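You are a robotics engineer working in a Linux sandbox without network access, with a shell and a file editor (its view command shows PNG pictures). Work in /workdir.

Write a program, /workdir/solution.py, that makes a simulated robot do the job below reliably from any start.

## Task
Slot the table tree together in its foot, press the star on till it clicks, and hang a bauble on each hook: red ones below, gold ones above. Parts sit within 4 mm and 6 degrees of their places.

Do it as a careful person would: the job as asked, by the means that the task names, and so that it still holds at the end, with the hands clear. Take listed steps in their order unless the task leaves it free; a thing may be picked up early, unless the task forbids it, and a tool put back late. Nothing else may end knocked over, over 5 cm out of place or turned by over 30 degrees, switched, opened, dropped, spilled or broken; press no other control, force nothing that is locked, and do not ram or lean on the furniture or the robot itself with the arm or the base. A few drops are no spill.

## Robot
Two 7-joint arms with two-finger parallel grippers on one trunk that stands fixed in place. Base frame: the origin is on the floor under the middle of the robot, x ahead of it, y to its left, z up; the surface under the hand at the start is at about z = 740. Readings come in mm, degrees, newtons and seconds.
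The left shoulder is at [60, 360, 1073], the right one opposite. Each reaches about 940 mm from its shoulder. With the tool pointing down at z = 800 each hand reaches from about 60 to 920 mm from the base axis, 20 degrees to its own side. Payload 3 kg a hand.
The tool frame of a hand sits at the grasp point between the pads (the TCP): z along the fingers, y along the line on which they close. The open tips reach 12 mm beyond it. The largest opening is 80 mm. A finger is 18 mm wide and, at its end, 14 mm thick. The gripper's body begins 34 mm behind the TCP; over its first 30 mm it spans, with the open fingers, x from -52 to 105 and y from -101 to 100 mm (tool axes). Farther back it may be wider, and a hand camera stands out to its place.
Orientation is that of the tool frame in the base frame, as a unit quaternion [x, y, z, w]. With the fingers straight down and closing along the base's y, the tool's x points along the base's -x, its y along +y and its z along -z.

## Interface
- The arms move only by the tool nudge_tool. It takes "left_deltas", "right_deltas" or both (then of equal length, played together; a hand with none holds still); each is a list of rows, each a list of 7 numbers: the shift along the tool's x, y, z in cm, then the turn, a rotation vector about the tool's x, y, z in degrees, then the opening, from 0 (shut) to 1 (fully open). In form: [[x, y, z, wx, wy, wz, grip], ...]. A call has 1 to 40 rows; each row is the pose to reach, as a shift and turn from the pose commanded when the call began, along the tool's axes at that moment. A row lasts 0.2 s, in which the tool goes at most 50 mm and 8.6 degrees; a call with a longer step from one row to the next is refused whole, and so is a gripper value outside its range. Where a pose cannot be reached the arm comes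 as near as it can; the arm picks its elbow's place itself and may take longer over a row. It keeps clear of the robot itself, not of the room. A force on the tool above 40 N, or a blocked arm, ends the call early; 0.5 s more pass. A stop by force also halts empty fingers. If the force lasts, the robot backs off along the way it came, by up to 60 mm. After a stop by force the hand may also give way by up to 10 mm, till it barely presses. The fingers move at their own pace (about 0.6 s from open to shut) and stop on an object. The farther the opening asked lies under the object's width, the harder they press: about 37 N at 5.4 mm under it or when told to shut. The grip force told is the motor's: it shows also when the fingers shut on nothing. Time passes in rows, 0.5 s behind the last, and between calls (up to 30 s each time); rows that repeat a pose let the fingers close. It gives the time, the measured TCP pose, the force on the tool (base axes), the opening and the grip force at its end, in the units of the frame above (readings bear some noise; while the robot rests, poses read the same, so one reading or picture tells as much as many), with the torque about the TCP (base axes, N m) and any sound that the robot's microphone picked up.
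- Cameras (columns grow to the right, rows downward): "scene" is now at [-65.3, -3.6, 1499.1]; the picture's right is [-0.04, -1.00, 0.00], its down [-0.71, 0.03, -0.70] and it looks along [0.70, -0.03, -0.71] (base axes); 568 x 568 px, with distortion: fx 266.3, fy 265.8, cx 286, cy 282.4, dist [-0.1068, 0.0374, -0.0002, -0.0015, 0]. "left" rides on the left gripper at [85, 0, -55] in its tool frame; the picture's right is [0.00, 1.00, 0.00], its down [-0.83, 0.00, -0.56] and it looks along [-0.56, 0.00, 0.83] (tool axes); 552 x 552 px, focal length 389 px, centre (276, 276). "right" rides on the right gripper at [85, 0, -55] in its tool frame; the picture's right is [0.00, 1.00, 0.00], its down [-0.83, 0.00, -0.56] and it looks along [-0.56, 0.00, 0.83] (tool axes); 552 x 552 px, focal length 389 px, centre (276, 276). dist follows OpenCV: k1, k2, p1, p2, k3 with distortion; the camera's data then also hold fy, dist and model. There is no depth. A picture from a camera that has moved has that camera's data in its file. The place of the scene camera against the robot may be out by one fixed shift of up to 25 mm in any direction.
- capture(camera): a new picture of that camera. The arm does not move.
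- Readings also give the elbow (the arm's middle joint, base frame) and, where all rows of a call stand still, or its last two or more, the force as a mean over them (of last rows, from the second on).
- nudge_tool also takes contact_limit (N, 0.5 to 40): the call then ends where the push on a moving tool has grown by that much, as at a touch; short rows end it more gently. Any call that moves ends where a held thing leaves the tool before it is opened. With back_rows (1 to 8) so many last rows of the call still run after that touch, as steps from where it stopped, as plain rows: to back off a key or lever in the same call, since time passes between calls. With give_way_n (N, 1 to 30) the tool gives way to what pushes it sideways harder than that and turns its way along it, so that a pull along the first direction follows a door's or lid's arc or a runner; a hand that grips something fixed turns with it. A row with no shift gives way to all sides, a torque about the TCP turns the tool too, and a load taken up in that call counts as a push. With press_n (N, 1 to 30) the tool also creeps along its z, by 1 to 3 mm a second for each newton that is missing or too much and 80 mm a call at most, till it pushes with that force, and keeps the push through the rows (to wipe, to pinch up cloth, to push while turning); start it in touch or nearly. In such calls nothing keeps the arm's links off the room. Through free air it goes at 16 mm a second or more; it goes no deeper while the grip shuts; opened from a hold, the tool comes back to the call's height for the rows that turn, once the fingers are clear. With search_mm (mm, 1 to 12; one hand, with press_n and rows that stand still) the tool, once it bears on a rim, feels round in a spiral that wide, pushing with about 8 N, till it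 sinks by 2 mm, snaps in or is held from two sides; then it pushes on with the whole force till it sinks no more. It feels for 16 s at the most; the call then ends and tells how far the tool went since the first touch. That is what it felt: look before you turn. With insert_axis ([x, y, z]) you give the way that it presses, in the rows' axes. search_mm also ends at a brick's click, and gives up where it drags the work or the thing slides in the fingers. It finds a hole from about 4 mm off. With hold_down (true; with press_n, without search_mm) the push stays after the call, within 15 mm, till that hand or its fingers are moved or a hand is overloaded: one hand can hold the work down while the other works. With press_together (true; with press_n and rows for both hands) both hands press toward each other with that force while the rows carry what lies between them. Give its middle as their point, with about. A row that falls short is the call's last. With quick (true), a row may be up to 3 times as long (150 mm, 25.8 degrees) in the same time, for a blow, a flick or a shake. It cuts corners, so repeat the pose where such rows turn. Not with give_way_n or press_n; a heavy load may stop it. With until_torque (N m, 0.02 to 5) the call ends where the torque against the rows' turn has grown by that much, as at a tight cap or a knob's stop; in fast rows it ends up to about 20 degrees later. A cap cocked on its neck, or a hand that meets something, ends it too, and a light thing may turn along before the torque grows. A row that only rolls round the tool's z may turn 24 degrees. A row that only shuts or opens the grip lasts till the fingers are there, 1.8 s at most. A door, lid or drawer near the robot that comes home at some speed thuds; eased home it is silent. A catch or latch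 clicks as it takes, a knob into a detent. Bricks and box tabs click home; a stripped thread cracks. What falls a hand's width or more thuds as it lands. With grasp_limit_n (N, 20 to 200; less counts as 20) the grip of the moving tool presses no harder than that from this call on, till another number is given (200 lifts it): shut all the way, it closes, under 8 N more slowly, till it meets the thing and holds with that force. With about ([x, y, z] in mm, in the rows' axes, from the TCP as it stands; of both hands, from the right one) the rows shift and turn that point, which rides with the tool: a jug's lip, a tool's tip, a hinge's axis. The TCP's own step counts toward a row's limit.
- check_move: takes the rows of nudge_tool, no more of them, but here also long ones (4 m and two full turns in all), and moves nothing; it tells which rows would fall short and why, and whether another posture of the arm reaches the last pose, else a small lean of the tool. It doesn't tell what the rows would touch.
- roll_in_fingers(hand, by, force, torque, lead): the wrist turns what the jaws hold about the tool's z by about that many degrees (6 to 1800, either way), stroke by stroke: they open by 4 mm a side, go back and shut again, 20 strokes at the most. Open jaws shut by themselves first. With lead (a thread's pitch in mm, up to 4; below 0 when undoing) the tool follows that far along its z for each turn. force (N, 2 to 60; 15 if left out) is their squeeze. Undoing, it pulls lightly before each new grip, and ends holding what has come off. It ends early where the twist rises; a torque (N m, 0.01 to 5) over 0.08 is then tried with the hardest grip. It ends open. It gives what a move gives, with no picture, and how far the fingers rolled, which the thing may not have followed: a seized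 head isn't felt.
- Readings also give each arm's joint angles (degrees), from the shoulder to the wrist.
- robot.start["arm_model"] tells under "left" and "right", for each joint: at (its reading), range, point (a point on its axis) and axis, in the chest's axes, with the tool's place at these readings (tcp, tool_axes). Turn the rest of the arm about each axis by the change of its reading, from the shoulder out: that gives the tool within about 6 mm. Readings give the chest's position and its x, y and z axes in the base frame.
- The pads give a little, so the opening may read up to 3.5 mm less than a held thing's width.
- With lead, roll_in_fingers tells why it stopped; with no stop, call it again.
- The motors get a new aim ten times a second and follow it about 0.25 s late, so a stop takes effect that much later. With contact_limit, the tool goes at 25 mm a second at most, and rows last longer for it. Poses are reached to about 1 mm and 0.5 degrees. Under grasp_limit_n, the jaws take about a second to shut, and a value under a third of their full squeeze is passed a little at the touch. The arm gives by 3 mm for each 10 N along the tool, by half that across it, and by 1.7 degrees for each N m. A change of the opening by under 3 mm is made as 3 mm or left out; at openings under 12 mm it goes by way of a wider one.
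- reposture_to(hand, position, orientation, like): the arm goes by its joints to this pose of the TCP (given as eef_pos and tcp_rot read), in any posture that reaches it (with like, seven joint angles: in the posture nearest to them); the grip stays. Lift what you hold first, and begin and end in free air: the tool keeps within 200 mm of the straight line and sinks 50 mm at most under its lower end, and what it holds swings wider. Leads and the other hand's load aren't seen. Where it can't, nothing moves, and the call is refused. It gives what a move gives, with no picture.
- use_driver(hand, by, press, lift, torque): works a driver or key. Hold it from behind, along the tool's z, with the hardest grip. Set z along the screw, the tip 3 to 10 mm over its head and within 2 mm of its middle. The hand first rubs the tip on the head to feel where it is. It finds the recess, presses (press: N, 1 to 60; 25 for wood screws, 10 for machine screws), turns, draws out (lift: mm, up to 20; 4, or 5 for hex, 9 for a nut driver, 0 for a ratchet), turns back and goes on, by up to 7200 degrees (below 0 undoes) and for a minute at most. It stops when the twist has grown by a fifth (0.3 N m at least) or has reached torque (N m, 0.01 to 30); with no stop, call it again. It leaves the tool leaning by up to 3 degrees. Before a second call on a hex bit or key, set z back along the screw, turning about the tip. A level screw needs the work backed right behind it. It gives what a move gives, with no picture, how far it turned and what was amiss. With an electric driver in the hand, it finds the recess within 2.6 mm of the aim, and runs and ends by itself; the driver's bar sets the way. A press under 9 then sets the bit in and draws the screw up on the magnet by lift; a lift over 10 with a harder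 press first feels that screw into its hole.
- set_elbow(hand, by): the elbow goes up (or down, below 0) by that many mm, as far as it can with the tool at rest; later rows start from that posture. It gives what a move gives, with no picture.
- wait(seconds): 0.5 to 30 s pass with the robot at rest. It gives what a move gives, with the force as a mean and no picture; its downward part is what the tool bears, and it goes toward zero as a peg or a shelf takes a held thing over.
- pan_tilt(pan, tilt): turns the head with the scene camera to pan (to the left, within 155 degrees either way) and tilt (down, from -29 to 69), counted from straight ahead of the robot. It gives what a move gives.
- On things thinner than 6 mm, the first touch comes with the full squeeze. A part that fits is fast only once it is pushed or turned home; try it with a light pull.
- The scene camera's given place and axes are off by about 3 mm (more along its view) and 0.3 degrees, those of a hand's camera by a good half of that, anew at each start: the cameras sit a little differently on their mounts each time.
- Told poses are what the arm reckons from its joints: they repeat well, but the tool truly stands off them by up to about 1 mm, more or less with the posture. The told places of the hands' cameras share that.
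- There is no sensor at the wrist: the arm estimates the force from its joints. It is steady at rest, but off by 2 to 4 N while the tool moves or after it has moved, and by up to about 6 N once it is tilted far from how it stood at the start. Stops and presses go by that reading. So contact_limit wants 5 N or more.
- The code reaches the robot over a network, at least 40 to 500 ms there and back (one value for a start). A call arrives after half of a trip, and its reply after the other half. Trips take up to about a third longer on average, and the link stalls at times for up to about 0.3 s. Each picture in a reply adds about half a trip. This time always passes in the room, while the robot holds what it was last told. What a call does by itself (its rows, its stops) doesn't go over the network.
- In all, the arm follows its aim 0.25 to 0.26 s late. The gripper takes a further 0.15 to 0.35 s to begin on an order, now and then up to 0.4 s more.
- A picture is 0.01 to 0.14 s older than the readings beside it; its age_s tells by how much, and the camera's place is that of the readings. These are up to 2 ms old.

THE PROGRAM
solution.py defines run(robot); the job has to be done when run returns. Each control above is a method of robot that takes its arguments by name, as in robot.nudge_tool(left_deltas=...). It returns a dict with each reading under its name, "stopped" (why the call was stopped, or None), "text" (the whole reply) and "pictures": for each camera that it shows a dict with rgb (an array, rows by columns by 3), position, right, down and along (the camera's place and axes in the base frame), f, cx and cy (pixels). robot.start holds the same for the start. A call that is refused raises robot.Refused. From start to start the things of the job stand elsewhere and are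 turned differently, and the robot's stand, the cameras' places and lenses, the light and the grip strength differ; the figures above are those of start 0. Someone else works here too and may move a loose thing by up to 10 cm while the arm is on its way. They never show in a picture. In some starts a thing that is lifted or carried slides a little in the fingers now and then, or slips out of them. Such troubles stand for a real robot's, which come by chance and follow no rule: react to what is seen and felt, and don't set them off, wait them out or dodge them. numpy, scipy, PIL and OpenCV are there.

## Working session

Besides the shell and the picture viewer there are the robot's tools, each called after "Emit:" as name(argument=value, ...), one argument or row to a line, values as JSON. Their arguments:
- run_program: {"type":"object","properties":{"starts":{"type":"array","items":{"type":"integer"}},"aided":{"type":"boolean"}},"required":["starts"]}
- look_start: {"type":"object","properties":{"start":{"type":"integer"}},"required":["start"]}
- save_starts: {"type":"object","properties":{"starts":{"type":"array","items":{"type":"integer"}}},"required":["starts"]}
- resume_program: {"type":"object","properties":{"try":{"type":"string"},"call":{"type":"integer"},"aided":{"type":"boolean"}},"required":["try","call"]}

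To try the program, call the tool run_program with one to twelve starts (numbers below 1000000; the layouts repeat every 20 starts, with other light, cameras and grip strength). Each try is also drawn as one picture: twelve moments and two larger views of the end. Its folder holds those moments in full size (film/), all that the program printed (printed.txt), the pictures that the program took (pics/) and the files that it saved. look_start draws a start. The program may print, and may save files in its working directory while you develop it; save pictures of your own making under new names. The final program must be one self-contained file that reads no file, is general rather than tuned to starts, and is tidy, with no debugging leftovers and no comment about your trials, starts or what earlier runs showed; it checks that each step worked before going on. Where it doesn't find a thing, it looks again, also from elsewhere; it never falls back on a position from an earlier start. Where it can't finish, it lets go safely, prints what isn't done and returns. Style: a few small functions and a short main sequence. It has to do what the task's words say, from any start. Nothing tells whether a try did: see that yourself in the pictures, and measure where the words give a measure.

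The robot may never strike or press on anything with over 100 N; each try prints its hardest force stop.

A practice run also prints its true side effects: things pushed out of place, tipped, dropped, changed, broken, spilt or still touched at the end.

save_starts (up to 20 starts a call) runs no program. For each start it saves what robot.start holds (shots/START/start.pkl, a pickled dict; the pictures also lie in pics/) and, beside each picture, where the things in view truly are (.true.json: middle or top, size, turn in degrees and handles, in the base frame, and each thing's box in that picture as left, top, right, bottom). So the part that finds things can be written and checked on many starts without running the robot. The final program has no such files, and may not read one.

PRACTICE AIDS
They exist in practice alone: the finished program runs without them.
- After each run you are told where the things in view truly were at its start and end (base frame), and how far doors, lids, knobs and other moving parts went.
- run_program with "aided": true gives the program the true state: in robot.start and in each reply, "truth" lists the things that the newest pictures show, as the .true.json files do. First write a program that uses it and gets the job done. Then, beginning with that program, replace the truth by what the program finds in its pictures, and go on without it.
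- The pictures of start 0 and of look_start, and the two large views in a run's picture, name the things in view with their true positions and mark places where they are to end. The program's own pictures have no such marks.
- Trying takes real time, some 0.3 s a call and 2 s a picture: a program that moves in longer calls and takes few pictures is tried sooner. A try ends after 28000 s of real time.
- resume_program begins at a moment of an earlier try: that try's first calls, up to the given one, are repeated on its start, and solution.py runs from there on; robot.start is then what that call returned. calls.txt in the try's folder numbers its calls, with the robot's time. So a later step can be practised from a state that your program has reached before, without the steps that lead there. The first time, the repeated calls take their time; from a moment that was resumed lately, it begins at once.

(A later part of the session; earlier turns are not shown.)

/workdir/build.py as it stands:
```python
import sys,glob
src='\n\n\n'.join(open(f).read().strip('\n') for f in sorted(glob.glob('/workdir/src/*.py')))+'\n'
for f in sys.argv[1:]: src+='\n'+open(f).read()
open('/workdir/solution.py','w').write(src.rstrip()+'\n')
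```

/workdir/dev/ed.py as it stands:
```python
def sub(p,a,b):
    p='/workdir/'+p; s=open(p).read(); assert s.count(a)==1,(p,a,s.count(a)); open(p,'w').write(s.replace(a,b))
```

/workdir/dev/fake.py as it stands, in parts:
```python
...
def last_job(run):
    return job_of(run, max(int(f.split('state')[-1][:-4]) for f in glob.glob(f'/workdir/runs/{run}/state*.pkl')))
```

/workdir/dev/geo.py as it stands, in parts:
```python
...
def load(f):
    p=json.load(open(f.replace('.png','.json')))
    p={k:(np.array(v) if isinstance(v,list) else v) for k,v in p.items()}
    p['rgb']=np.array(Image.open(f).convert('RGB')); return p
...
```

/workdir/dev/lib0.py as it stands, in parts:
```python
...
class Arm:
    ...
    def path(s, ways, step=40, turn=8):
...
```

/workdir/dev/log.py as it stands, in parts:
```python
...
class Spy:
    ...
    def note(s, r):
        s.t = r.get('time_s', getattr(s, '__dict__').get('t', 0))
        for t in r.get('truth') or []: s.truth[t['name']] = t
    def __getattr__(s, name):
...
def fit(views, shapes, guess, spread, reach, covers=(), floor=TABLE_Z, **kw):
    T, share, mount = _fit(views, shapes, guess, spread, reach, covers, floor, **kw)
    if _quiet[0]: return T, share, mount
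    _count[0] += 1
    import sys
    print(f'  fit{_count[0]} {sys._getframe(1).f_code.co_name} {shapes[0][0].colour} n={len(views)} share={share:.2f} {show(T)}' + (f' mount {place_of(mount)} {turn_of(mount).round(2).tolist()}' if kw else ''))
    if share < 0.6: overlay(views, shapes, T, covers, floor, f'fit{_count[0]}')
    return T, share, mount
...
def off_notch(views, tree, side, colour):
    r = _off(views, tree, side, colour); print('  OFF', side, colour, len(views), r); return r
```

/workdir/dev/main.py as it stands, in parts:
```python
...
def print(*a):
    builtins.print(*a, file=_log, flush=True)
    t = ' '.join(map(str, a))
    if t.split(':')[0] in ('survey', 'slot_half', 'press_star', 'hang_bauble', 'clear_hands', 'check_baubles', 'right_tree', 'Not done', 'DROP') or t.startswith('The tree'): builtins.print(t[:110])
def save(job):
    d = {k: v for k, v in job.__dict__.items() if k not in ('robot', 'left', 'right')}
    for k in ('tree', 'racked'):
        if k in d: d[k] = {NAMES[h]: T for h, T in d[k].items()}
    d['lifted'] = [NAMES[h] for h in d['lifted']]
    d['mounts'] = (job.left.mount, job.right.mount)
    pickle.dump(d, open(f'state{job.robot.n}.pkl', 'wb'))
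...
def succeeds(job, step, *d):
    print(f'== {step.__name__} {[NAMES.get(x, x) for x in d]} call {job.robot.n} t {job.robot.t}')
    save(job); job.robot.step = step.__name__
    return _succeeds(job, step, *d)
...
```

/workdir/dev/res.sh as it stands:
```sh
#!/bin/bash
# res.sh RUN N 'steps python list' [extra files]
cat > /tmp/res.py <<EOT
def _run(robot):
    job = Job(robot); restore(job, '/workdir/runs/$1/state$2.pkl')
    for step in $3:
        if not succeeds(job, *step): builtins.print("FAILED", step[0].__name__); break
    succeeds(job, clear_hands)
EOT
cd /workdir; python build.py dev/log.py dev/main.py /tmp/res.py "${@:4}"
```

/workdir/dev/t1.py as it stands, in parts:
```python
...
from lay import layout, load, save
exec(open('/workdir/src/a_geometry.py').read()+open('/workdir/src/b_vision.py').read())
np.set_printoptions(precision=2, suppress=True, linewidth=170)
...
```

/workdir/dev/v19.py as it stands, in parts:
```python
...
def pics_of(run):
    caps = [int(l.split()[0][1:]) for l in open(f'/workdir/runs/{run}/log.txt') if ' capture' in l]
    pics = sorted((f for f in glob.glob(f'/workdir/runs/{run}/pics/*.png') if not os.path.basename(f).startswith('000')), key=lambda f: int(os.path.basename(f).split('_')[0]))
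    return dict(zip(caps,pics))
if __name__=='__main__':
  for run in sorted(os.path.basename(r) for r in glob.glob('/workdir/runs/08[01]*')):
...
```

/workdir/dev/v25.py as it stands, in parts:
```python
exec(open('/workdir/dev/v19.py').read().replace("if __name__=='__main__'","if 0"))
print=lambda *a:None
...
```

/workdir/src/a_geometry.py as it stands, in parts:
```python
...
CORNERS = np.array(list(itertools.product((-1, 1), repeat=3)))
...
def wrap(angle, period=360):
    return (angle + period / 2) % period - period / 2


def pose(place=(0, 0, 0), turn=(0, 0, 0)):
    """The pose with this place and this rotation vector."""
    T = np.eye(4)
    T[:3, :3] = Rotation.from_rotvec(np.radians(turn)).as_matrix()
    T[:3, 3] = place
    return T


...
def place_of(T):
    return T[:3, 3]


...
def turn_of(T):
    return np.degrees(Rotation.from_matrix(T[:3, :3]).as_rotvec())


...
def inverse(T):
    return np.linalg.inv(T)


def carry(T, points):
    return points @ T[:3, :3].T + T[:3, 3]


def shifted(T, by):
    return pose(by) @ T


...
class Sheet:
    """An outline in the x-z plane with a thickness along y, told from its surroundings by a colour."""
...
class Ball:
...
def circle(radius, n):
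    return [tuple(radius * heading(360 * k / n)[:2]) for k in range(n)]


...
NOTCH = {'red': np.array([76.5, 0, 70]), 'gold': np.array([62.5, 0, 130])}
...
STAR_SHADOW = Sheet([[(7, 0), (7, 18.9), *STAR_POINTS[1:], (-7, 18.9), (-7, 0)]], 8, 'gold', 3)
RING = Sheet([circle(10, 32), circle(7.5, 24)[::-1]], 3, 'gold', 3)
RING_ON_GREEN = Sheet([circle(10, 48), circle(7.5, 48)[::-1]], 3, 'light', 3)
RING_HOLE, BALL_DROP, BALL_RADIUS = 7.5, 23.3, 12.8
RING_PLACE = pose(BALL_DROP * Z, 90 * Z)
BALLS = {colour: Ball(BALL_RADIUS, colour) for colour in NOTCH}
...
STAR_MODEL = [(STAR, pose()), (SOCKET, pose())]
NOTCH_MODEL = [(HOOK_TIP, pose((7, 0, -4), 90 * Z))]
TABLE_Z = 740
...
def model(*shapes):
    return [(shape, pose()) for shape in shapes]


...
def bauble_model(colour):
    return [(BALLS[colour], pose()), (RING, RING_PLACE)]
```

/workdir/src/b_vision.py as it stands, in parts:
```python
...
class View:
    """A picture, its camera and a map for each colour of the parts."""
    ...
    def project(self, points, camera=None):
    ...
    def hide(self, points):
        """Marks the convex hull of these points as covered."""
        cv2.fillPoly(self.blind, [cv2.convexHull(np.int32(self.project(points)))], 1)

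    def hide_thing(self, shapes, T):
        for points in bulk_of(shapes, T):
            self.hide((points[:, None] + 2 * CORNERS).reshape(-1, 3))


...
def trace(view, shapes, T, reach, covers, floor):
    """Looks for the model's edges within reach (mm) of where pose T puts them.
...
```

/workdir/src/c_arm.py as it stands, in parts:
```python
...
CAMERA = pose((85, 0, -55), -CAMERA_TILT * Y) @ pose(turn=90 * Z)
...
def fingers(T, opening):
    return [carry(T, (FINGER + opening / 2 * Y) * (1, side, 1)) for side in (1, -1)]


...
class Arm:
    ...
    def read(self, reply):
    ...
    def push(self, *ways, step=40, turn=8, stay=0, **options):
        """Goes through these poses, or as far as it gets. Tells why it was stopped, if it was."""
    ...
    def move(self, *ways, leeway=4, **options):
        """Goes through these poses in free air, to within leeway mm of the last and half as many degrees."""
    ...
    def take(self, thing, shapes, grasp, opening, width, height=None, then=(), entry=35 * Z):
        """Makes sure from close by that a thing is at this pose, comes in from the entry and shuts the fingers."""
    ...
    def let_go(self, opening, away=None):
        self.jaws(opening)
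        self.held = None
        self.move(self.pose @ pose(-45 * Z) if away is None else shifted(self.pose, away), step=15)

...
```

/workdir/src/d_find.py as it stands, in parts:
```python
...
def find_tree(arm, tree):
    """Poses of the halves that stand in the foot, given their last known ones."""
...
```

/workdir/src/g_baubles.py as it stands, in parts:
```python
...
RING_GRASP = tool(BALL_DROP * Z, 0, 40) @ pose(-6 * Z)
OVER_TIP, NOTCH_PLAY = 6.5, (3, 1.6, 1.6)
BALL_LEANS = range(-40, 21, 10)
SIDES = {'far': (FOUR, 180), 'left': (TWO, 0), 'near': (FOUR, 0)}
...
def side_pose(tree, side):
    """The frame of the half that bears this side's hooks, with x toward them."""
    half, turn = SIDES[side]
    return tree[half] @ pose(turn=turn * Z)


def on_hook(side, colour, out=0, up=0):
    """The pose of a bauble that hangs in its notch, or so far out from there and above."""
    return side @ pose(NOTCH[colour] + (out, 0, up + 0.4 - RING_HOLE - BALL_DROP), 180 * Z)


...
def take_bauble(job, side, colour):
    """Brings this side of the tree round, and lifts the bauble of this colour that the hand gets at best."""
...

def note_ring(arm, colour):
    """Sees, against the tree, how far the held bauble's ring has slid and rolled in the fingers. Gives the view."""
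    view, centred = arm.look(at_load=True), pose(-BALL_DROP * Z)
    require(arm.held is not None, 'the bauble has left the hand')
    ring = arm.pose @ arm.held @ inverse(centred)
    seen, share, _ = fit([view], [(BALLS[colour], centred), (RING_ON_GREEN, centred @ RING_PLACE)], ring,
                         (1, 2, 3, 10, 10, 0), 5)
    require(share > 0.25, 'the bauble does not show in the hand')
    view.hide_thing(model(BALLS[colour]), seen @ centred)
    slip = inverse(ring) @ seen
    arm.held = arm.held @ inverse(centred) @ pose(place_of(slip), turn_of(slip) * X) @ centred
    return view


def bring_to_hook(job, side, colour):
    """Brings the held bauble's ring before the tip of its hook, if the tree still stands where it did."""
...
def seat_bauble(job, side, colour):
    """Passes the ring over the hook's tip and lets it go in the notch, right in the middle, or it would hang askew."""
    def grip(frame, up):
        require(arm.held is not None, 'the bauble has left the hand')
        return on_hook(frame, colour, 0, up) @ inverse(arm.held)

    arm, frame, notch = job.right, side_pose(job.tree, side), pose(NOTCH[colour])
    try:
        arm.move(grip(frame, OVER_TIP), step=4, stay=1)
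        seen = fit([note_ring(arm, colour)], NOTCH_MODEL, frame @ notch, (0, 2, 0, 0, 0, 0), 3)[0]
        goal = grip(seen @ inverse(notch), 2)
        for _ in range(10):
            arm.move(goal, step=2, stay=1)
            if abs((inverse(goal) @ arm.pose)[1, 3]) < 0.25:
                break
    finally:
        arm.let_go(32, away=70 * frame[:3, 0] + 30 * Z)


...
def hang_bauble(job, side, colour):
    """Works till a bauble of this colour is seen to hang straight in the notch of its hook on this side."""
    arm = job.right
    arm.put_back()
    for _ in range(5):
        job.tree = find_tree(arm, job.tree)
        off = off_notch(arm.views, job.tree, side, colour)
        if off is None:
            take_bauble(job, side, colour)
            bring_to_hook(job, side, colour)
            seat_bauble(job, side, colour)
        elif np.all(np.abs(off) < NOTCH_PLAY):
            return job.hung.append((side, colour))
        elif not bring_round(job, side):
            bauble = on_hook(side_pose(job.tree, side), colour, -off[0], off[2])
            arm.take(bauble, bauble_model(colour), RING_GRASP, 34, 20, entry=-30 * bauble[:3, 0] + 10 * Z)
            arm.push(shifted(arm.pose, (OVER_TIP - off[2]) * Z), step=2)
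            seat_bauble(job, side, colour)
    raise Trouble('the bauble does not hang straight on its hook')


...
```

```bash
cd /workdir && ls runs/084_start125 runs/084_start125/film | head -70 | tr '\n' ' '; ls runs/084_start125/pics | tail -5; sed -n '/== hang_bauble \[.far., .gold/,/== hang_bauble \[.left., .red/p' runs/084_start125/log.txt | grep -v "capture\| check" | sed 's/ q=\[[^]]*\]//; s/  */ /g' | cut -c1-200
```

```text
runs/084_start125: calls.txt film film.png fit101.jpg fit102.jpg fit105.jpg fit106.jpg fit109.jpg fit110.jpg fit111.jpg fit113.jpg fit115.jpg fit117.jpg fit118.jpg fit12.jpg fit120.jpg fit121.jpg fit123.jpg fit125.jpg fit128.jpg fit13.jpg fit132.jpg fit134.jpg fit14.jpg fit20.jpg fit25.jpg fit30.jpg fit31.jpg fit33.jpg fit35.jpg fit38.jpg fit39.jpg fit40.jpg fit42.jpg fit43.jpg fit44.jpg fit46.jpg fit47.jpg fit48.jpg fit50.jpg fit51.jpg fit52.jpg fit54.jpg fit55.jpg fit58.jpg fit59.jpg fit62.jpg fit63.jpg fit66.jpg fit67.jpg fit68.jpg fit70.jpg fit72.jpg fit74.jpg fit77.jpg fit78.jpg fit80.jpg fit82.jpg fit85.jpg fit86.jpg fit89.jpg fit90.jpg fit93.jpg fit94.jpg fit97.jpg fit98.jpg log.txt pics printed.txt 992_right.png
995_right.json
995_right.png
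999_right.json
999_right.png
== hang_bauble ['far', 'gold'] call 554 t 846.5
 #556 t=850.1 r 12 p=[609.6, -136.7, 1020.1] F=[-0.4, -0.8, -0.6] w=79.6 
 #559 t=853.4 r 12 p=[517.6, 16.8, 1020.2] F=[-1.2, 0.1, -1.5] w=79.6 
 fit_halves 0.83 four [698.4 18.5 745.7] yaw 38.8 tilt [0.1 0.1] two [698.4 18.3 746. ] yaw -49.7 tilt [-0. 0.1]
 fit70 off_notch gold n=2 share=0.00 [649.9 -20.7 845.4] yaw 38.8 tilt [0.1 0.1]
 #562 t=856.9 r 10 p=[369.7, -113.9, 958.8] F=[-0.9, -1.2, 0.6] w=79.6 
 #563 elbow right 858.3 [76, -21, -39, 156, -24, 41, 54] None
 #566 t=861.8 r 13 p=[422.3, -201.8, 958.7] F=[-0.7, -1.7, -0.8] w=79.6 
 #567 elbow right 863.2 [56, -21, -35, 156, -15, 39, -25] None
 spot_baubles r[502. -27. 767.]y-152t1 r[ 479. -108. 767.]y28t1 g[ 427. -138. 767.]y-155t1 g[450. -56. 767.]y-151t2 g[640. -84. 757.]y-160t109
 #570 t=869.1 r 11 p=[404.3, -139.1, 867.5] F=[-2.5, -1.5, 0.2] w=79.6 
 #573 t=872.2 r 11 p=[415.4, -157.1, 867.4] F=[-2.2, -0.4, -0.5] w=79.6 
 spot_baubles r[ 479. -108. 766.]y29t1 r[502. -26. 766.]y-153t2 g[ 426. -138. 767.]y-151t0 g[450. -56. 766.]y-151t1 g[615. -88. 766.]y-7t148
 #575 elbow right 878.9 [115, -35, -96, 152, -61, 38, 12] None
 #577 t=881.2 r 8 p=[406.6, -163.7, 841.0] F=[-0.2, -0.8, -2.4] w=34.3 
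 fit71 take gold n=1 share=0.76 [ 426.2 -137.8 766.5] yaw 29.3 tilt [-0.3 0.3]
 #579 t=882.6 r 3 p=[423.2, -139.8, 829.5] F=[0.0, 0.2, -2.8] w=34.3 
 #580 t=884.8 r 8 {'contact_limit': 10} p=[422.2, -138.9, 794.6] F=[-0.5, 0.0, -1.0] w=34.3 
 #581 GRIP right w=18.7 t=886.6 p=[422.2, -139.0, 794.6]
 #581 t=886.6 r 4 p=[422.2, -139.0, 794.6] F=[-0.5, 0.0, -1.0] w=18.7 
 #582 t=888.2 r 5 p=[422.6, -138.6, 854.5] F=[0.7, -0.6, -1.4] w=18.7 
 #584 t=890.7 r 9 p=[603.1, -57.1, 888.3] F=[-0.1, -1.5, -0.2] w=18.7 
 fit72 note_ring gold n=1 share=0.57 [606.7 -53.6 883.5] yaw 38.8 tilt [-1.9 -0.5]
 fit73 bring_to_hook green n=1 share=0.96 [698.4 18.5 745.8] yaw -49.7 tilt [-0. 0.1]
 #586 t=892.4 r 4 p=[632.1, -35.1, 879.6] F=[-0.6, 0.1, -1.7] w=18.7 
 #587 t=894.1 r 6 p=[646.9, -25.3, 879.9] F=[-0.9, -1.5, -1.0] w=18.7 
 fit74 note_ring gold n=1 share=0.52 [650.4 -22.1 875.1] yaw 39.0 tilt [ 0.4 -1.5]
 fit75 seat_bauble light n=1 share=0.77 [650.1 -20.9 875.8] yaw -141.2 tilt [-0.1 -0.1]
 #589 t=895.9 r 4 p=[646.5, -23.8, 875.7] F=[0.0, 0.1, -0.9] w=18.7 
 #590 t=896.9 r 2 p=[646.6, -23.8, 875.8] F=[0.0, -0.9, -1.7] w=18.7 
 #591 t=898.5 r 4 p=[646.6, -23.7, 875.8] F=[0.0, -1.0, -1.6] w=31.6 
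 #592 t=900.3 r 6 p=[591.9, -67.4, 905.9] F=[-1.0, 0.3, -1.1] w=31.6 
 #594 t=903.0 r 10 p=[608.8, -137.0, 1018.6] F=[-0.2, -0.8, -1.0] w=79.9 
 #595 elbow right 905.4 [145, -8, -124, 126, 12, 34, -50] None
 #598 t=908.8 r 12 p=[520.0, 17.0, 1019.8] F=[-1.0, -0.1, 0.2] w=79.9 
 fit_halves 0.78 four [698.6 18.7 745.8] yaw 38.9 tilt [0.1 0. ] two [698.5 18.4 745.9] yaw -49.8 tilt [-0. 0.1]
 fit76 off_notch gold n=2 share=0.86 [648.5 -21.4 845.2] yaw 38.9 tilt [0.1 0. ]
== hang_bauble ['left', 'red'] call 599 t 908.8
```

```bash
cd /workdir && cat > dev/v26.py <<'E'
import re,sys,glob,numpy as np
def vec(l,k=0): return np.array([float(x) for x in re.findall(r'\[([^]]*)\]',l)[k].replace(',',' ').split()])
def yaw(l): return float(l.split('yaw ')[1].split()[0])
for f in sorted(glob.glob(f'/workdir/runs/{sys.argv[1]}*/log.txt')):
    out=[];ring=None;rel=None
    for l in open(f):
        if re.match(r'  #\d+ t=.* r ',l):
            p=vec(l[l.index('p=['):]); w=float(l.split('w=')[1].split()[0])
            if ring is not None and 'notch' in ring and w>28 and 'rel' not in ring: ring['rel']=p
        elif 'note_ring' in l and 'fit' in l: ring={'ring':vec(l),'p':p,'roll':vec(l,1)[0],'c':l.split()[2][0]}
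        elif 'seat_bauble light' in l: ring['notch']=vec(l); ring['sh']=l.split('share=')[1][:4]
        elif l.startswith('  fit_halves') and ' two ' in l and ' four ' in l: tree=[(vec(l),yaw(l)),(vec(l,2),yaw(l[l.index(' two '):]))]
        elif 'off_notch' in l and 'n=2' in l and ring and 'rel' in ring:
            a=np.radians(yaw(l)); y=np.array([-np.sin(a),np.cos(a),0])
            base=min(tree,key=lambda t:abs((t[1]-yaw(l)+90)%180-90))[0]
            r=ring['ring']+ring['rel']-ring['p']
            out.append(f"{ring['c']} d{(r-ring['notch'])@y:+.1f} n{(ring['notch']-base)@y:+.1f} t{(ring['rel']-base)@y:+.1f} r{ring['roll']:+.0f} b{(vec(l)-base)@y:+.1f}"); ring=None
    print(f.split('/')[3][9:]); 
    for i in range(0,len(out),4): print('   ',' | '.join(out[i:i+4]))
E
python dev/v26.py 084
```

```text
120
    r d+0.1 n+1.0 t+1.6 r-0 b-2.1 | r d-0.1 n+1.4 t+1.4 r+0 b-1.9 | r d+0.3 n-0.0 t+0.4 r+1 b-2.6 | r d-0.2 n-0.0 t-0.3 r-6 b-0.3
    g d-0.2 n+0.9 t+0.7 r+1 b+0.9
121
    r d-0.3 n+0.2 t-1.0 r+0 b-0.0 | g d-0.2 n-0.4 t-1.3 r+0 b-0.6 | r d-0.1 n+0.2 t-0.9 r+0 b+0.0 | g d-0.2 n+0.3 t-0.6 r+0 b-0.9
    r d+0.0 n+0.0 t-0.3 r+0 b-1.4 | g d+0.2 n-0.3 t-0.9 r+0 b-1.1
122
    r d+0.1 n+0.5 t+0.5 r+0 b+0.3 | g d-0.1 n+0.5 t+0.3 r-0 b-0.2 | r d+0.3 n+0.1 t+0.7 r-0 b-0.6 | g d-0.2 n+0.1 t-0.3 r+0 b+0.4
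    r d+0.1 n+0.4 t+0.5 r-0 b-1.7 | r d-0.4 n+0.3 t+0.3 r-5 b+0.3 | g d-0.1 n+0.2 t+0.4 r+0 b-0.3
123
    r d-0.1 n-0.0 t-0.1 r+1 b-0.2 | g d-0.3 n+0.2 t+0.3 r-0 b+0.0 | r d+0.2 n+0.7 t+0.6 r+0 b-0.5 | g d-0.1 n+0.2 t+0.3 r+1 b-0.8
    r d-0.2 n+0.3 t-0.1 r-2 b-0.3 | g d-0.2 n+0.0 t-0.1 r+0 b-0.4
124
    r d+0.1 n+0.6 t-0.2 r+0 b-0.1 | g d+0.2 n+0.8 t-0.1 r+0 b-0.5 | r d-0.1 n+0.8 t-0.3 r+0 b-1.7 | r d-0.4 n+1.0 t-0.4 r-4 b-0.3
    g d-0.2 n+0.6 t-0.6 r+0 b-0.3 | r d+0.0 n+0.4 t-1.1 r+0 b-0.9 | g d-0.2 n+0.8 t-0.5 r+0 b-0.7
125
    r d+0.4 n-0.1 t-0.3 r+7 b-2.3 | r d+0.1 n-0.3 t-0.6 r+2 b-2.5 | r d-0.1 n-0.2 t-0.6 r+1 b-2.5 | r d-0.1 n-0.4 t-0.7 r+1 b-2.0
    r d+0.3 n+0.0 t+0.2 r+3 b-2.6 | r d+0.3 n-0.4 t-0.3 r+0 b-1.9 | r d+0.4 n-0.3 t-0.2 r+2 b-1.9 | r d+0.5 n-0.2 t-0.0 r+3 b-2.6
    r d-0.2 n-0.4 t-1.1 r-0 b-0.6 | g d+0.3 n-0.4 t-0.3 r+0 b+0.3 | r d+0.4 n-0.4 t-0.2 r+7 b-2.7 | r d-0.0 n-0.0 t-0.7 r+0 b-2.6
    r d-0.0 n-0.0 t-0.4 r-0 b-2.2 | r d-0.0 n-0.2 t-0.1 r+2 b-2.6 | r d-0.2 n-0.2 t-0.6 r-0 b-2.2 | r d+0.3 n-0.1 t-0.4 r+1 b-2.6
    r d+0.2 n-0.0 t-0.2 r+0 b-1.8 | r d+0.2 n-0.4 t-0.5 r+3 b-0.4 | g d+0.0 n-0.3 t-0.7 r+1 b-0.7 | r d+0.5 n+3.1 t+3.4 r+5 b+0.5
    g d-0.5 n+5.7 t+5.3 r-3 b+4.9
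```

```bash
cd /workdir/runs/084_start125 && python - <<'E'
import cv2,numpy as np
ims=[cv2.imread(f'fit{n}.jpg') for n in (35,39,40,44,74)]
cv2.imwrite('/tmp/a.png',np.hstack(ims))
E
```

```text
(no output)
```

View /tmp/a.png

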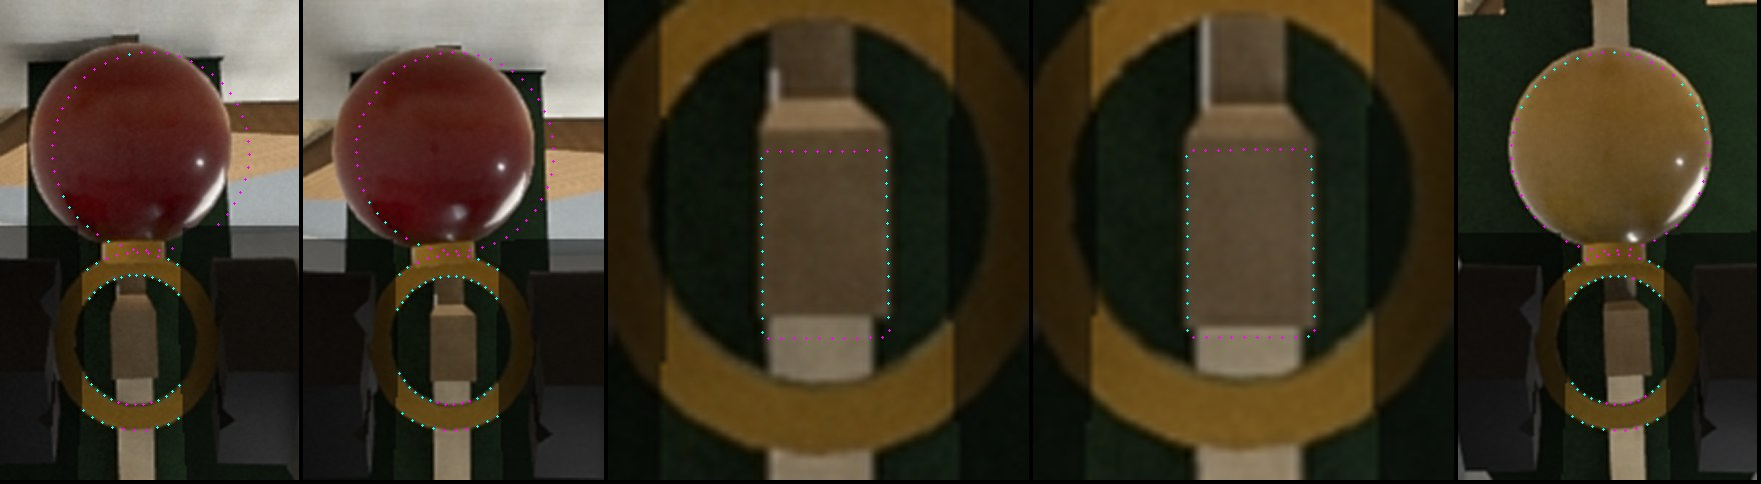

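```bash
cd /workdir && cat dev/fake.py | head -40; cat > dev/v27.py <<'E'
exec(open('/workdir/dev/v19.py').read().replace("if __name__=='__main__'","if 0"))
ims=[]
for run in sorted(os.path.basename(r) for r in glob.glob('/workdir/runs/'+sys.argv[1]+'*')):
    L=open(f'/workdir/runs/{run}/log.txt').read().splitlines(); pics=pics_of(run); job=last_job(run); out=[]
    for i,l in enumerate(L):
        m=re.search(r'(?:note_ring|sight_hook) (gold|red)',l)
        if not m: continue
        pic=load(pics[int(L[i-1].split()[0][1:])])
        v=View(pic, job.right.mount); T=v.told@inverse(CAMERA)
        for points in fingers(T, 18.5): v.hide((points[:, None] + 2 * CORNERS).reshape(-1, 3))
        ring=T@inverse(RING_GRASP)@pose(BALL_DROP*Z); centred=pose(-BALL_DROP*Z)
        shapes=[(Ball(BALL_RADIUS,'light'), centred), (RING_ON_GREEN, centred @ RING_PLACE)]
        seen,share,_=fit([v],shapes,ring,(1,2,3,10,10,0),5)
        D=inverse(ring)@seen
        out.append(f'{m[1][0]}{"S" if "seat_" in L[i+1] else "b"} {share:.2f} y{place_of(D)[1]:+.1f} r{turn_of(D)[0]:+.1f}')
        if m[1]=='red' and len(out)<4:
            pts,nrm,edge=trace(v,shapes,seen,0.5,(),TABLE_Z); px=v.project(carry(seen,pts)); im=np.ascontiguousarray(pic['rgb'][...,::-1])
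            for p,mm in zip(px,np.sum(px*nrm,1)-edge): cv2.circle(im,tuple(int(c) for c in p.round()),1,(255,255,0) if abs(mm)<1.2 else (255,0,255),-1)
            ims.append(im[250:480,190:360])
    P(run[4:])
    for i in range(0,len(out),6): P('  ',' | '.join(out[i:i+6]))
ims=ims[:len(ims)//2*2]; n=len(ims)//2
cv2.imwrite('/tmp/a.png',cv2.resize(np.vstack([np.hstack(ims[:n]),np.hstack(ims[n:])]),None,fx=1.4,fy=1.4))
E
python dev/v27.py 084
```

```text
exec(open('/workdir/dev/v1.py').read())
import builtins, os; P=builtins.print
_m=open('/workdir/dev/main.py').read()
exec(_m[_m.index('NAMES ='):_m.index('def print')]+_m[_m.index('def restore'):_m.index('def succeeds')])
class Fake:
    start=pickle.load(open('/workdir/shots/0/start.pkl','rb'))
def job_of(run, n):
    job=Job(Fake()); restore(job, f'/workdir/runs/{run}/state{n}.pkl'); return job
def views_at(run, calls, job):
    caps = [int(l.split()[0][1:]) for l in open(f'/workdir/runs/{run}/log.txt') if ' capture' in l]
    pics = sorted((f for f in glob.glob(f'/workdir/runs/{run}/pics/*.png') if not os.path.basename(f).startswith('000')), key=lambda f: int(os.path.basename(f).split('_')[0]))
    out = []
    for c in calls:
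        f = pics[caps.index(c)]; arm = job.right if 'right' in f else job.left
        v = View(load(f), arm.mount)
        T = v.told @ inverse(CAMERA)
        for points in fingers(T, 80): v.hide((points[:, None] + 2 * CORNERS).reshape(-1, 3))
        out.append(v)
    return out
def last_job(run):
    return job_of(run, max(int(f.split('state')[-1][:-4]) for f in glob.glob(f'/workdir/runs/{run}/state*.pkl')))
start120
   rb 0.81 y-0.4 r+1.6 | rS 0.62 y-0.4 r+1.7 | rS 0.64 y-0.5 r-6.0 | rS 0.64 y-0.6 r-5.4 | rS 0.63 y-0.6 r-5.7 | gb 0.78 y-0.5 r-0.0
   gS 0.80 y-0.5 r-0.1
start121
   rb 0.83 y+0.1 r+0.8 | rS 0.72 y+0.1 r+0.9 | gb 0.84 y+0.1 r-0.4 | gS 0.78 y+0.1 r-0.4 | rb 0.85 y+0.1 r+1.1 | rS 0.73 y+0.1 r+1.0
   gb 0.79 y+0.0 r+0.6 | gS 0.79 y+0.1 r+0.5 | rb 0.78 y+0.1 r-0.1 | rS 0.72 y+0.0 r+0.0 | gb 0.84 y+0.1 r-0.2 | gS 0.81 y+0.1 r-0.2
start122
   rb 0.81 y-0.5 r+0.5 | rS 0.73 y-0.5 r+0.6 | gb 0.85 y-0.5 r+0.7 | gS 0.79 y-0.5 r+0.8 | rb 0.87 y-0.6 r-0.6 | rS 0.72 y-0.5 r-0.6
   gb 0.84 y-0.5 r-0.6 | gS 0.79 y-0.5 r-0.6 | rb 0.88 y-0.5 r-1.5 | rS 0.71 y-0.5 r-1.5 | rS 0.73 y-0.5 r-4.3 | gb 0.82 y-0.5 r+1.5
   gS 0.85 y-0.5 r+1.7
start123
   rb 0.75 y-0.4 r-0.5 | rS 0.58 y-0.4 r-0.7 | gb 0.80 y-0.3 r+0.3 | gS 0.77 y-0.4 r+0.3 | rb 0.80 y-0.4 r+1.6 | rS 0.57 y-0.4 r+1.5
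   gb 0.78 y-0.4 r+0.0 | gS 0.77 y-0.4 r-0.0 | rb 0.75 y-0.4 r+1.1 | rS 0.68 y-0.4 r+1.0 | gb 0.76 y-0.4 r-0.9 | gS 0.77 y-0.3 r-1.1
start124
   rb 0.82 y+0.7 r-1.5 | rS 0.72 y+0.6 r-1.3 | gb 0.81 y+0.7 r-1.7 | gS 0.81 y+0.7 r-1.6 | rb 0.79 y+0.7 r-0.5 | rS 0.71 y+0.7 r-0.6
   rS 0.74 y+0.6 r-4.7 | gb 0.81 y+0.7 r-1.2 | gS 0.80 y+0.6 r-1.1 | rb 0.78 y+0.7 r-3.2 | rS 0.72 y+0.7 r-3.0 | gb 0.78 y+0.7 r-1.4
   gS 0.78 y+0.6 r-1.2
start125
   rb 0.81 y-0.4 r-1.4 | rS 0.72 y-0.4 r-1.4 | rS 0.65 y-0.5 r-5.3 | rS 0.62 y-0.5 r-5.8 | rS 0.72 y-0.5 r-5.5 | rS 0.68 y-0.5 r-4.3
   rS 0.64 y-0.4 r-5.7 | rS 0.73 y-0.4 r-4.3 | rS 0.61 y-0.5 r-3.3 | rS 0.67 y-0.5 r-6.2 | gb 0.81 y-0.4 r-1.8 | gS 0.78 y-0.4 r-1.8
   rb 0.79 y-0.4 r-0.3 | rS 0.67 y-0.4 r-0.3 | rS 0.59 y-0.4 r-6.2 | rS 0.63 y-0.6 r-6.2 | rS 0.62 y-0.5 r-4.4 | rS 0.68 y-0.5 r-5.8
   rS 0.61 y-0.5 r-5.3 | rS 0.63 y-0.4 r-5.7 | rS 0.60 y-0.4 r-3.8 | gb 0.80 y-0.3 r+0.6 | gS 0.79 y-0.4 r+0.7 | rb 0.81 y-0.4 r-0.2
   rS 0.69 y-0.4 r-0.1 | gb 0.80 y-0.4 r+2.4 | gS 0.76 y-0.4 r+2.3
```

View /tmp/a.png

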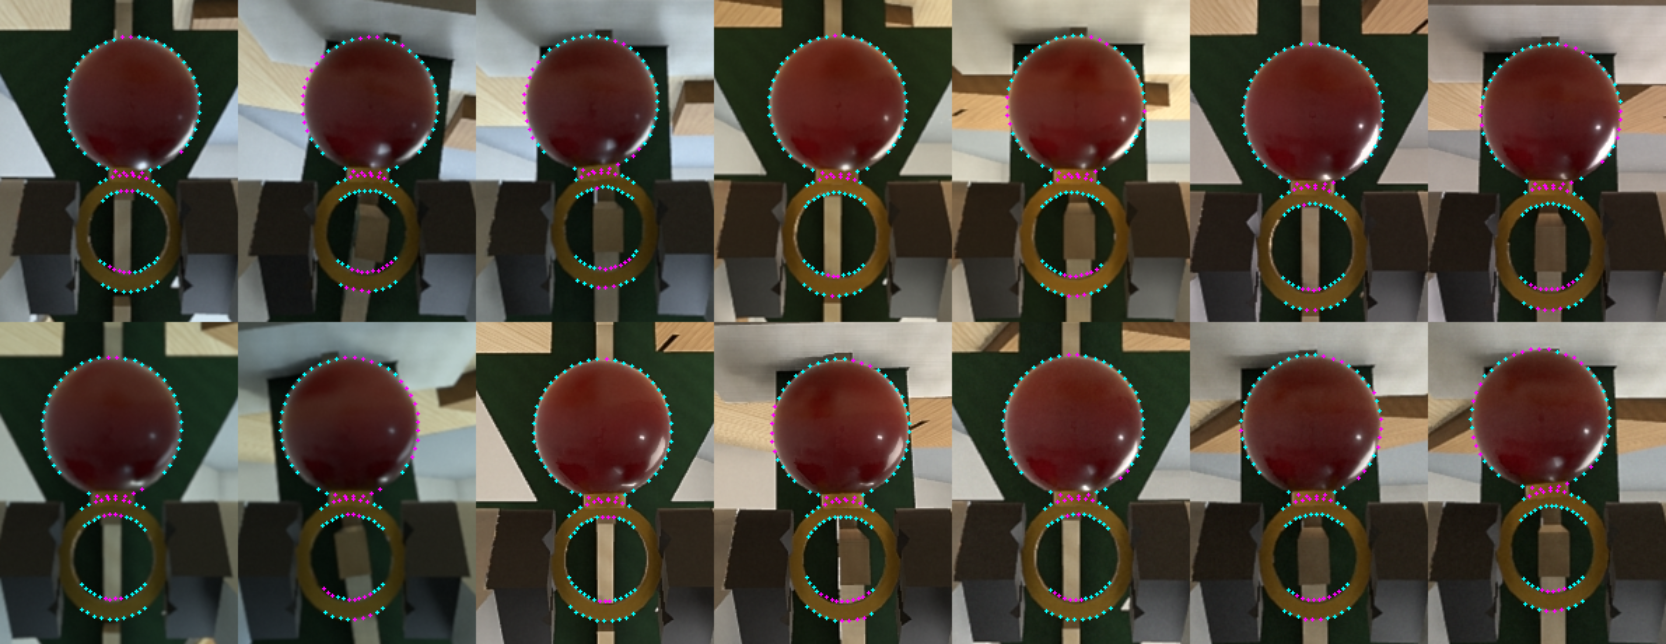

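```bash
cd /workdir && python - <<'E'
exec(open('/workdir/dev/ed.py').read())
sub('src/a_geometry.py','''RING = Sheet([circle(10, 32), circle(7.5, 24)[::-1]], 3, 'gold', 3)
RING_ON_GREEN = Sheet([circle(10, 48), circle(7.5, 48)[::-1]], 3, 'light', 3)
''','''RING = Sheet([circle(10, 32), circle(7.5, 24)[::-1]], 3, 'gold', 3)
LIGHT_RING = Sheet([circle(10, 48), circle(7.5, 48)[::-1]], 3, 'light', 3)
''')
sub('src/a_geometry.py','''NOTCH_MODEL = [''','''RING_ON_GREEN = [(LIGHT_RING, pose(turn=90 * Z)), (Ball(BALL_RADIUS, 'light'), pose(-BALL_DROP * Z))]
NOTCH_MODEL = [''')
sub('src/g_baubles.py','''    seen, share, _ = fit([view], [(BALLS[colour], centred), (RING_ON_GREEN, centred @ RING_PLACE)], ring,
                         (1, 2, 3, 10, 10, 0), 5)
''','''    seen, share, _ = fit([view], RING_ON_GREEN, ring, (1, 2, 3, 10, 10, 0), 5)
''')
sub('src/g_baubles.py','''    view.hide_thing(model(BALLS[colour]), seen @ centred)
''','''    view.hide_thing(RING_ON_GREEN[1:], seen)
''')
s=open('src/g_baubles.py').read().replace('note_ring(arm, colour)','note_ring(arm)'); open('src/g_baubles.py','w').write(s)
E
cat >> dev/log.py <<'E'
def hung_truth(job):
    rows = [t for t in job.robot.last_truth if t['name'] == 'hanging bauble' and t['centre'][2] > 785]
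    four = [t for t in job.robot.last_truth if t['name'].startswith('four')]
    return four and ' '.join(f"[z{t['centre'][2]:.0f} r{np.hypot(*np.subtract(t['centre'], four[0]['centre'])[:2]):.0f} y{wrap(t['yaw'] - four[0]['yaw'], 90):.0f} t{t['tilt']}]" for t in rows)
E
sed -i "s/        for t in r.get('truth') or \[\]: s.truth\[t\['name'\]\] = t/&\n        s.last_truth = r.get('truth') or s.__dict__.get('last_truth', [])/" dev/log.py
cat > /tmp/exp.py <<'E'
BIAS=[0]
def seat_bauble(job, side, colour):
    def grip(frame, up):
        return on_hook(frame, colour, 0, up) @ pose(BIAS[0]*Y) @ inverse(arm.held)
    arm, frame, notch = job.right, side_pose(job.tree, side), pose(NOTCH[colour])
    try:
        arm.move(grip(frame, OVER_TIP), step=4, stay=1)
        seen = fit([note_ring(arm)], NOTCH_MODEL, frame @ notch, (0, 2, 0, 0, 0, 0), 3)[0]
        goal = grip(seen @ inverse(notch), BIAS[1])
        for _ in range(10):
            arm.move(goal, step=2, stay=1)
            if abs((inverse(goal) @ arm.pose)[1, 3]) < 0.25:
                break
        return (inverse(goal) @ arm.pose)[1, 3]+BIAS[0]
    finally:
        arm.let_go(32, away=70 * frame[:3, 0] + 30 * Z)
def expo(job, side, colour):
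    arm = job.right; d=None
    for bias in [(0,2),(-0.4,2),(-0.8,2),(0.4,2),(-1.2,2),(0,0),(-0.4,0),(-0.8,0),(0.4,0),(0,4),(-0.4,4),(0.4,4),(-0.8,4),None]:
        job.tree = find_tree(arm, job.tree)
        off = off_notch(arm.views, job.tree, side, colour)
        if d is not None: builtins.print(colour, BIAS, f'd{d:+.1f}', off, hung_truth(job))
        if bias is None: break
        BIAS[:]=bias
        if off is None:
            take_bauble(job, side, colour)
            bring_to_hook(job, side, colour)
        else:
            bauble = on_hook(side_pose(job.tree, side), colour, -off[0], off[2])
            arm.take(bauble, bauble_model(colour), RING_GRASP, 34, 20, entry=-30 * bauble[:3, 0] + 10 * Z)
            arm.push(shifted(arm.pose, (OVER_TIP - off[2]) * Z), step=2)
        d=seat_bauble(job, side, colour)
    job.hung.append((side, colour))
E
dev/res.sh 084_start120 174 '[(expo,"far","red"),(expo,"far","gold")]' /tmp/exp.py
```

```text
(no output)
```

Emit:
resume_program(
  try="084_start120",
  call=174,
  aided=true,
)

```text
start 120: the program ran to its end; ended at 1223 s after 708 calls; force stops 0; side effects: none; picture: runs/085_start120/film.png
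truly, at the start (base frame, mm): tree foot middle [730.0, -47.0, 750.0], turned -164.0 degrees; four-hook tree half middle [837.0, 201.0, 844.0], turned -131.0 degrees; two-hook tree half middle [791.0, 270.0, 850.0], turned -131.0 degrees; hanging bauble middle [489.0, -111.0, 776.0], turned -122.0 degrees; hanging bauble middle [508.0, -194.0, 776.0], turned -122.0 degrees; hanging bauble middle [457.0, -162.0, 776.0], turned -122.0 degrees; hanging bauble middle [540.0, -143.0, 776.0], turned -122.0 degrees; hanging bauble middle [426.0, -213.0, 776.0], turned -122.0 degrees; hanging bauble middle [477.0, -245.0, 776.0], turned -122.0 degrees; tree star middle [559.0, -226.0, 785.0], turned 148.0 degrees; bauble board middle [508.0, -194.0, 751.0], turned -122.0 degrees
truly, at the end (base frame, mm): tree foot middle [713.0, -37.0, 750.0], turned 8.0 degrees; four-hook tree half middle [713.0, -37.0, 846.0], turned 8.0 degrees; two-hook tree half middle [714.0, -47.0, 852.0], turned -82.0 degrees; hanging bauble middle [489.0, -111.0, 776.0], turned -122.0 degrees; hanging bauble middle [508.0, -194.0, 776.0], turned -122.0 degrees; hanging bauble middle [457.0, -162.0, 776.0], turned -122.0 degrees; hanging bauble middle [540.0, -143.0, 776.0], turned -122.0 degrees; hanging bauble middle [636.0, -47.0, 795.0], turned -172.0 degrees; hanging bauble middle [652.0, -45.0, 855.0], turned -172.0 degrees; tree star middle [713.0, -36.0, 975.0], turned -114.0 degrees; bauble board middle [508.0, -194.0, 751.0], turned -122.0 degrees
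red [0, 2] d+0.1 [ 2.2 -0.6  0.2] [z795 r75 y-1 t1]
red [-0.4, 2] d-0.4 [0.2 0.2 0. ] [z795 r77 y-1 t1]
red [-0.8, 2] d-1.0 [-1.  -0.1 -0.3] [z795 r77 y1 t1]
red [0.4, 2] d+0.2 [ 1.2 -0.8 -0.2] [z795 r75 y2 t2]
red [-1.2, 2] d-1.0 [ 0.2  0.2 -0.3] [z795 r76 y0 t1]
red [0, 0] d-0.2 [ 1.8  0.  -0.1] [z795 r74 y0 t1]
red [-0.4, 0] d-0.4 [ 1.3  0.3 -0.1] [z795 r75 y0 t1]
red [-0.8, 0] d-0.7 [-0.   0.2 -0.2] [z795 r76 y1 t1]
red [0.4, 0] d+0.6 [ 1.2 -1.  -0.2] [z795 r75 y1 t2]
red [0, 4] d+0.1 [ 0.7 -1.6 -0.1] [z796 r75 y0 t4]
red [-0.4, 4] d-0.4 [-1.4 -0.  -0.3] [z795 r77 y2 t1]
red [0.4, 4] d+0.5 [ 0.8 -0.5 -0.1] [z795 r75 y2 t1]
red [-0.8, 4] d-1.0 [-2.2 -0.6 -0.5] [z795 r78 y4 t1]
gold [0, 2] d+0.2 [ 1.4 -0.9  0.1] [z795 r78 y4 t1] [z855 r60 y0 t2]
gold [-0.4, 2] d-0.5 [ 1.6 -0.1  0.1] [z795 r78 y3 t1] [z855 r60 y0 t1]
gold [-0.8, 2] d-0.9 [-0.2  0.3 -0.2] [z795 r78 y3 t1] [z855 r63 y1 t1]
gold [0.4, 2] d+0.5 [ 1.4 -1.9  0.3] [z795 r78 y2 t1] [z856 r61 y1 t4]
gold [-1.2, 2] d-1.1 [ 0.1 -0.1  0.2] [z795 r78 y2 t1] [z855 r62 y2 t1]
gold [0, 0] d-0.1 [ 1.1 -0.5  0.2] [z795 r78 y2 t1] [z855 r61 y1 t0]
gold [-0.4, 0] d-0.2 [ 1.9 -0.7  0.1] [z795 r78 y2 t1] [z855 r61 y2 t2]
gold [-0.8, 0] d-0.9 [ 0.4 -0.2  0.2] [z795 r78 y1 t0] [z855 r61 y2 t1]
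gold [0.4, 0] d+0.3 [ 0.6 -0.1  0.2] [z795 r78 y-1 t0] [z855 r62 y2 t0]
gold [0, 4] d+0.0 [ 0.3 -0.7  0.1] [z795 r78 y0 t0] [z855 r62 y1 t1]
gold [-0.4, 4] d-0.6 [-0.1 -0.1  0.1] [z795 r78 y0 t0] [z855 r62 y1 t1]
gold [0.4, 4] d+0.4 [0.6 0.1 0.1] [z795 r78 y0 t0] [z855 r62 y0 t1]
gold [-0.8, 4] d-0.8 [ 0.5  0.3 -0. ] [z795 r78 y0 t0] [z855 r62 y0 t1]
```

```bash
cd /workdir && python - <<'E'
exec(open('/workdir/dev/ed.py').read())
sub('src/g_baubles.py','''OVER_TIP, NOTCH_PLAY = 6.5, (3, 1.6, 1.6)
''','''OVER_TIP, RELEASE = 6.5, (0, 0.5, 2)
''')
sub('src/g_baubles.py','''        goal = grip(seen @ inverse(notch), 2)
''','''        goal = grip(seen @ pose(RELEASE) @ inverse(notch), 0)
''')
sub('src/g_baubles.py','''    for _ in range(5):
        job.tree = find_tree(arm, job.tree)
        off =''','''    for askew in (2, 2, 2, 2.5, 4):
        job.tree = find_tree(arm, job.tree)
        off =''')
sub('src/g_baubles.py','np.abs(off) < NOTCH_PLAY','np.abs(off) < (3, askew, 1.6)')
sub('dev/main.py',"    save(job); job","    print('  TRUE', hung_truth(job))\n    save(job); job")
E
python build.py dev/log.py dev/main.py && python -c "import solution"
```

```text
(no output)
```

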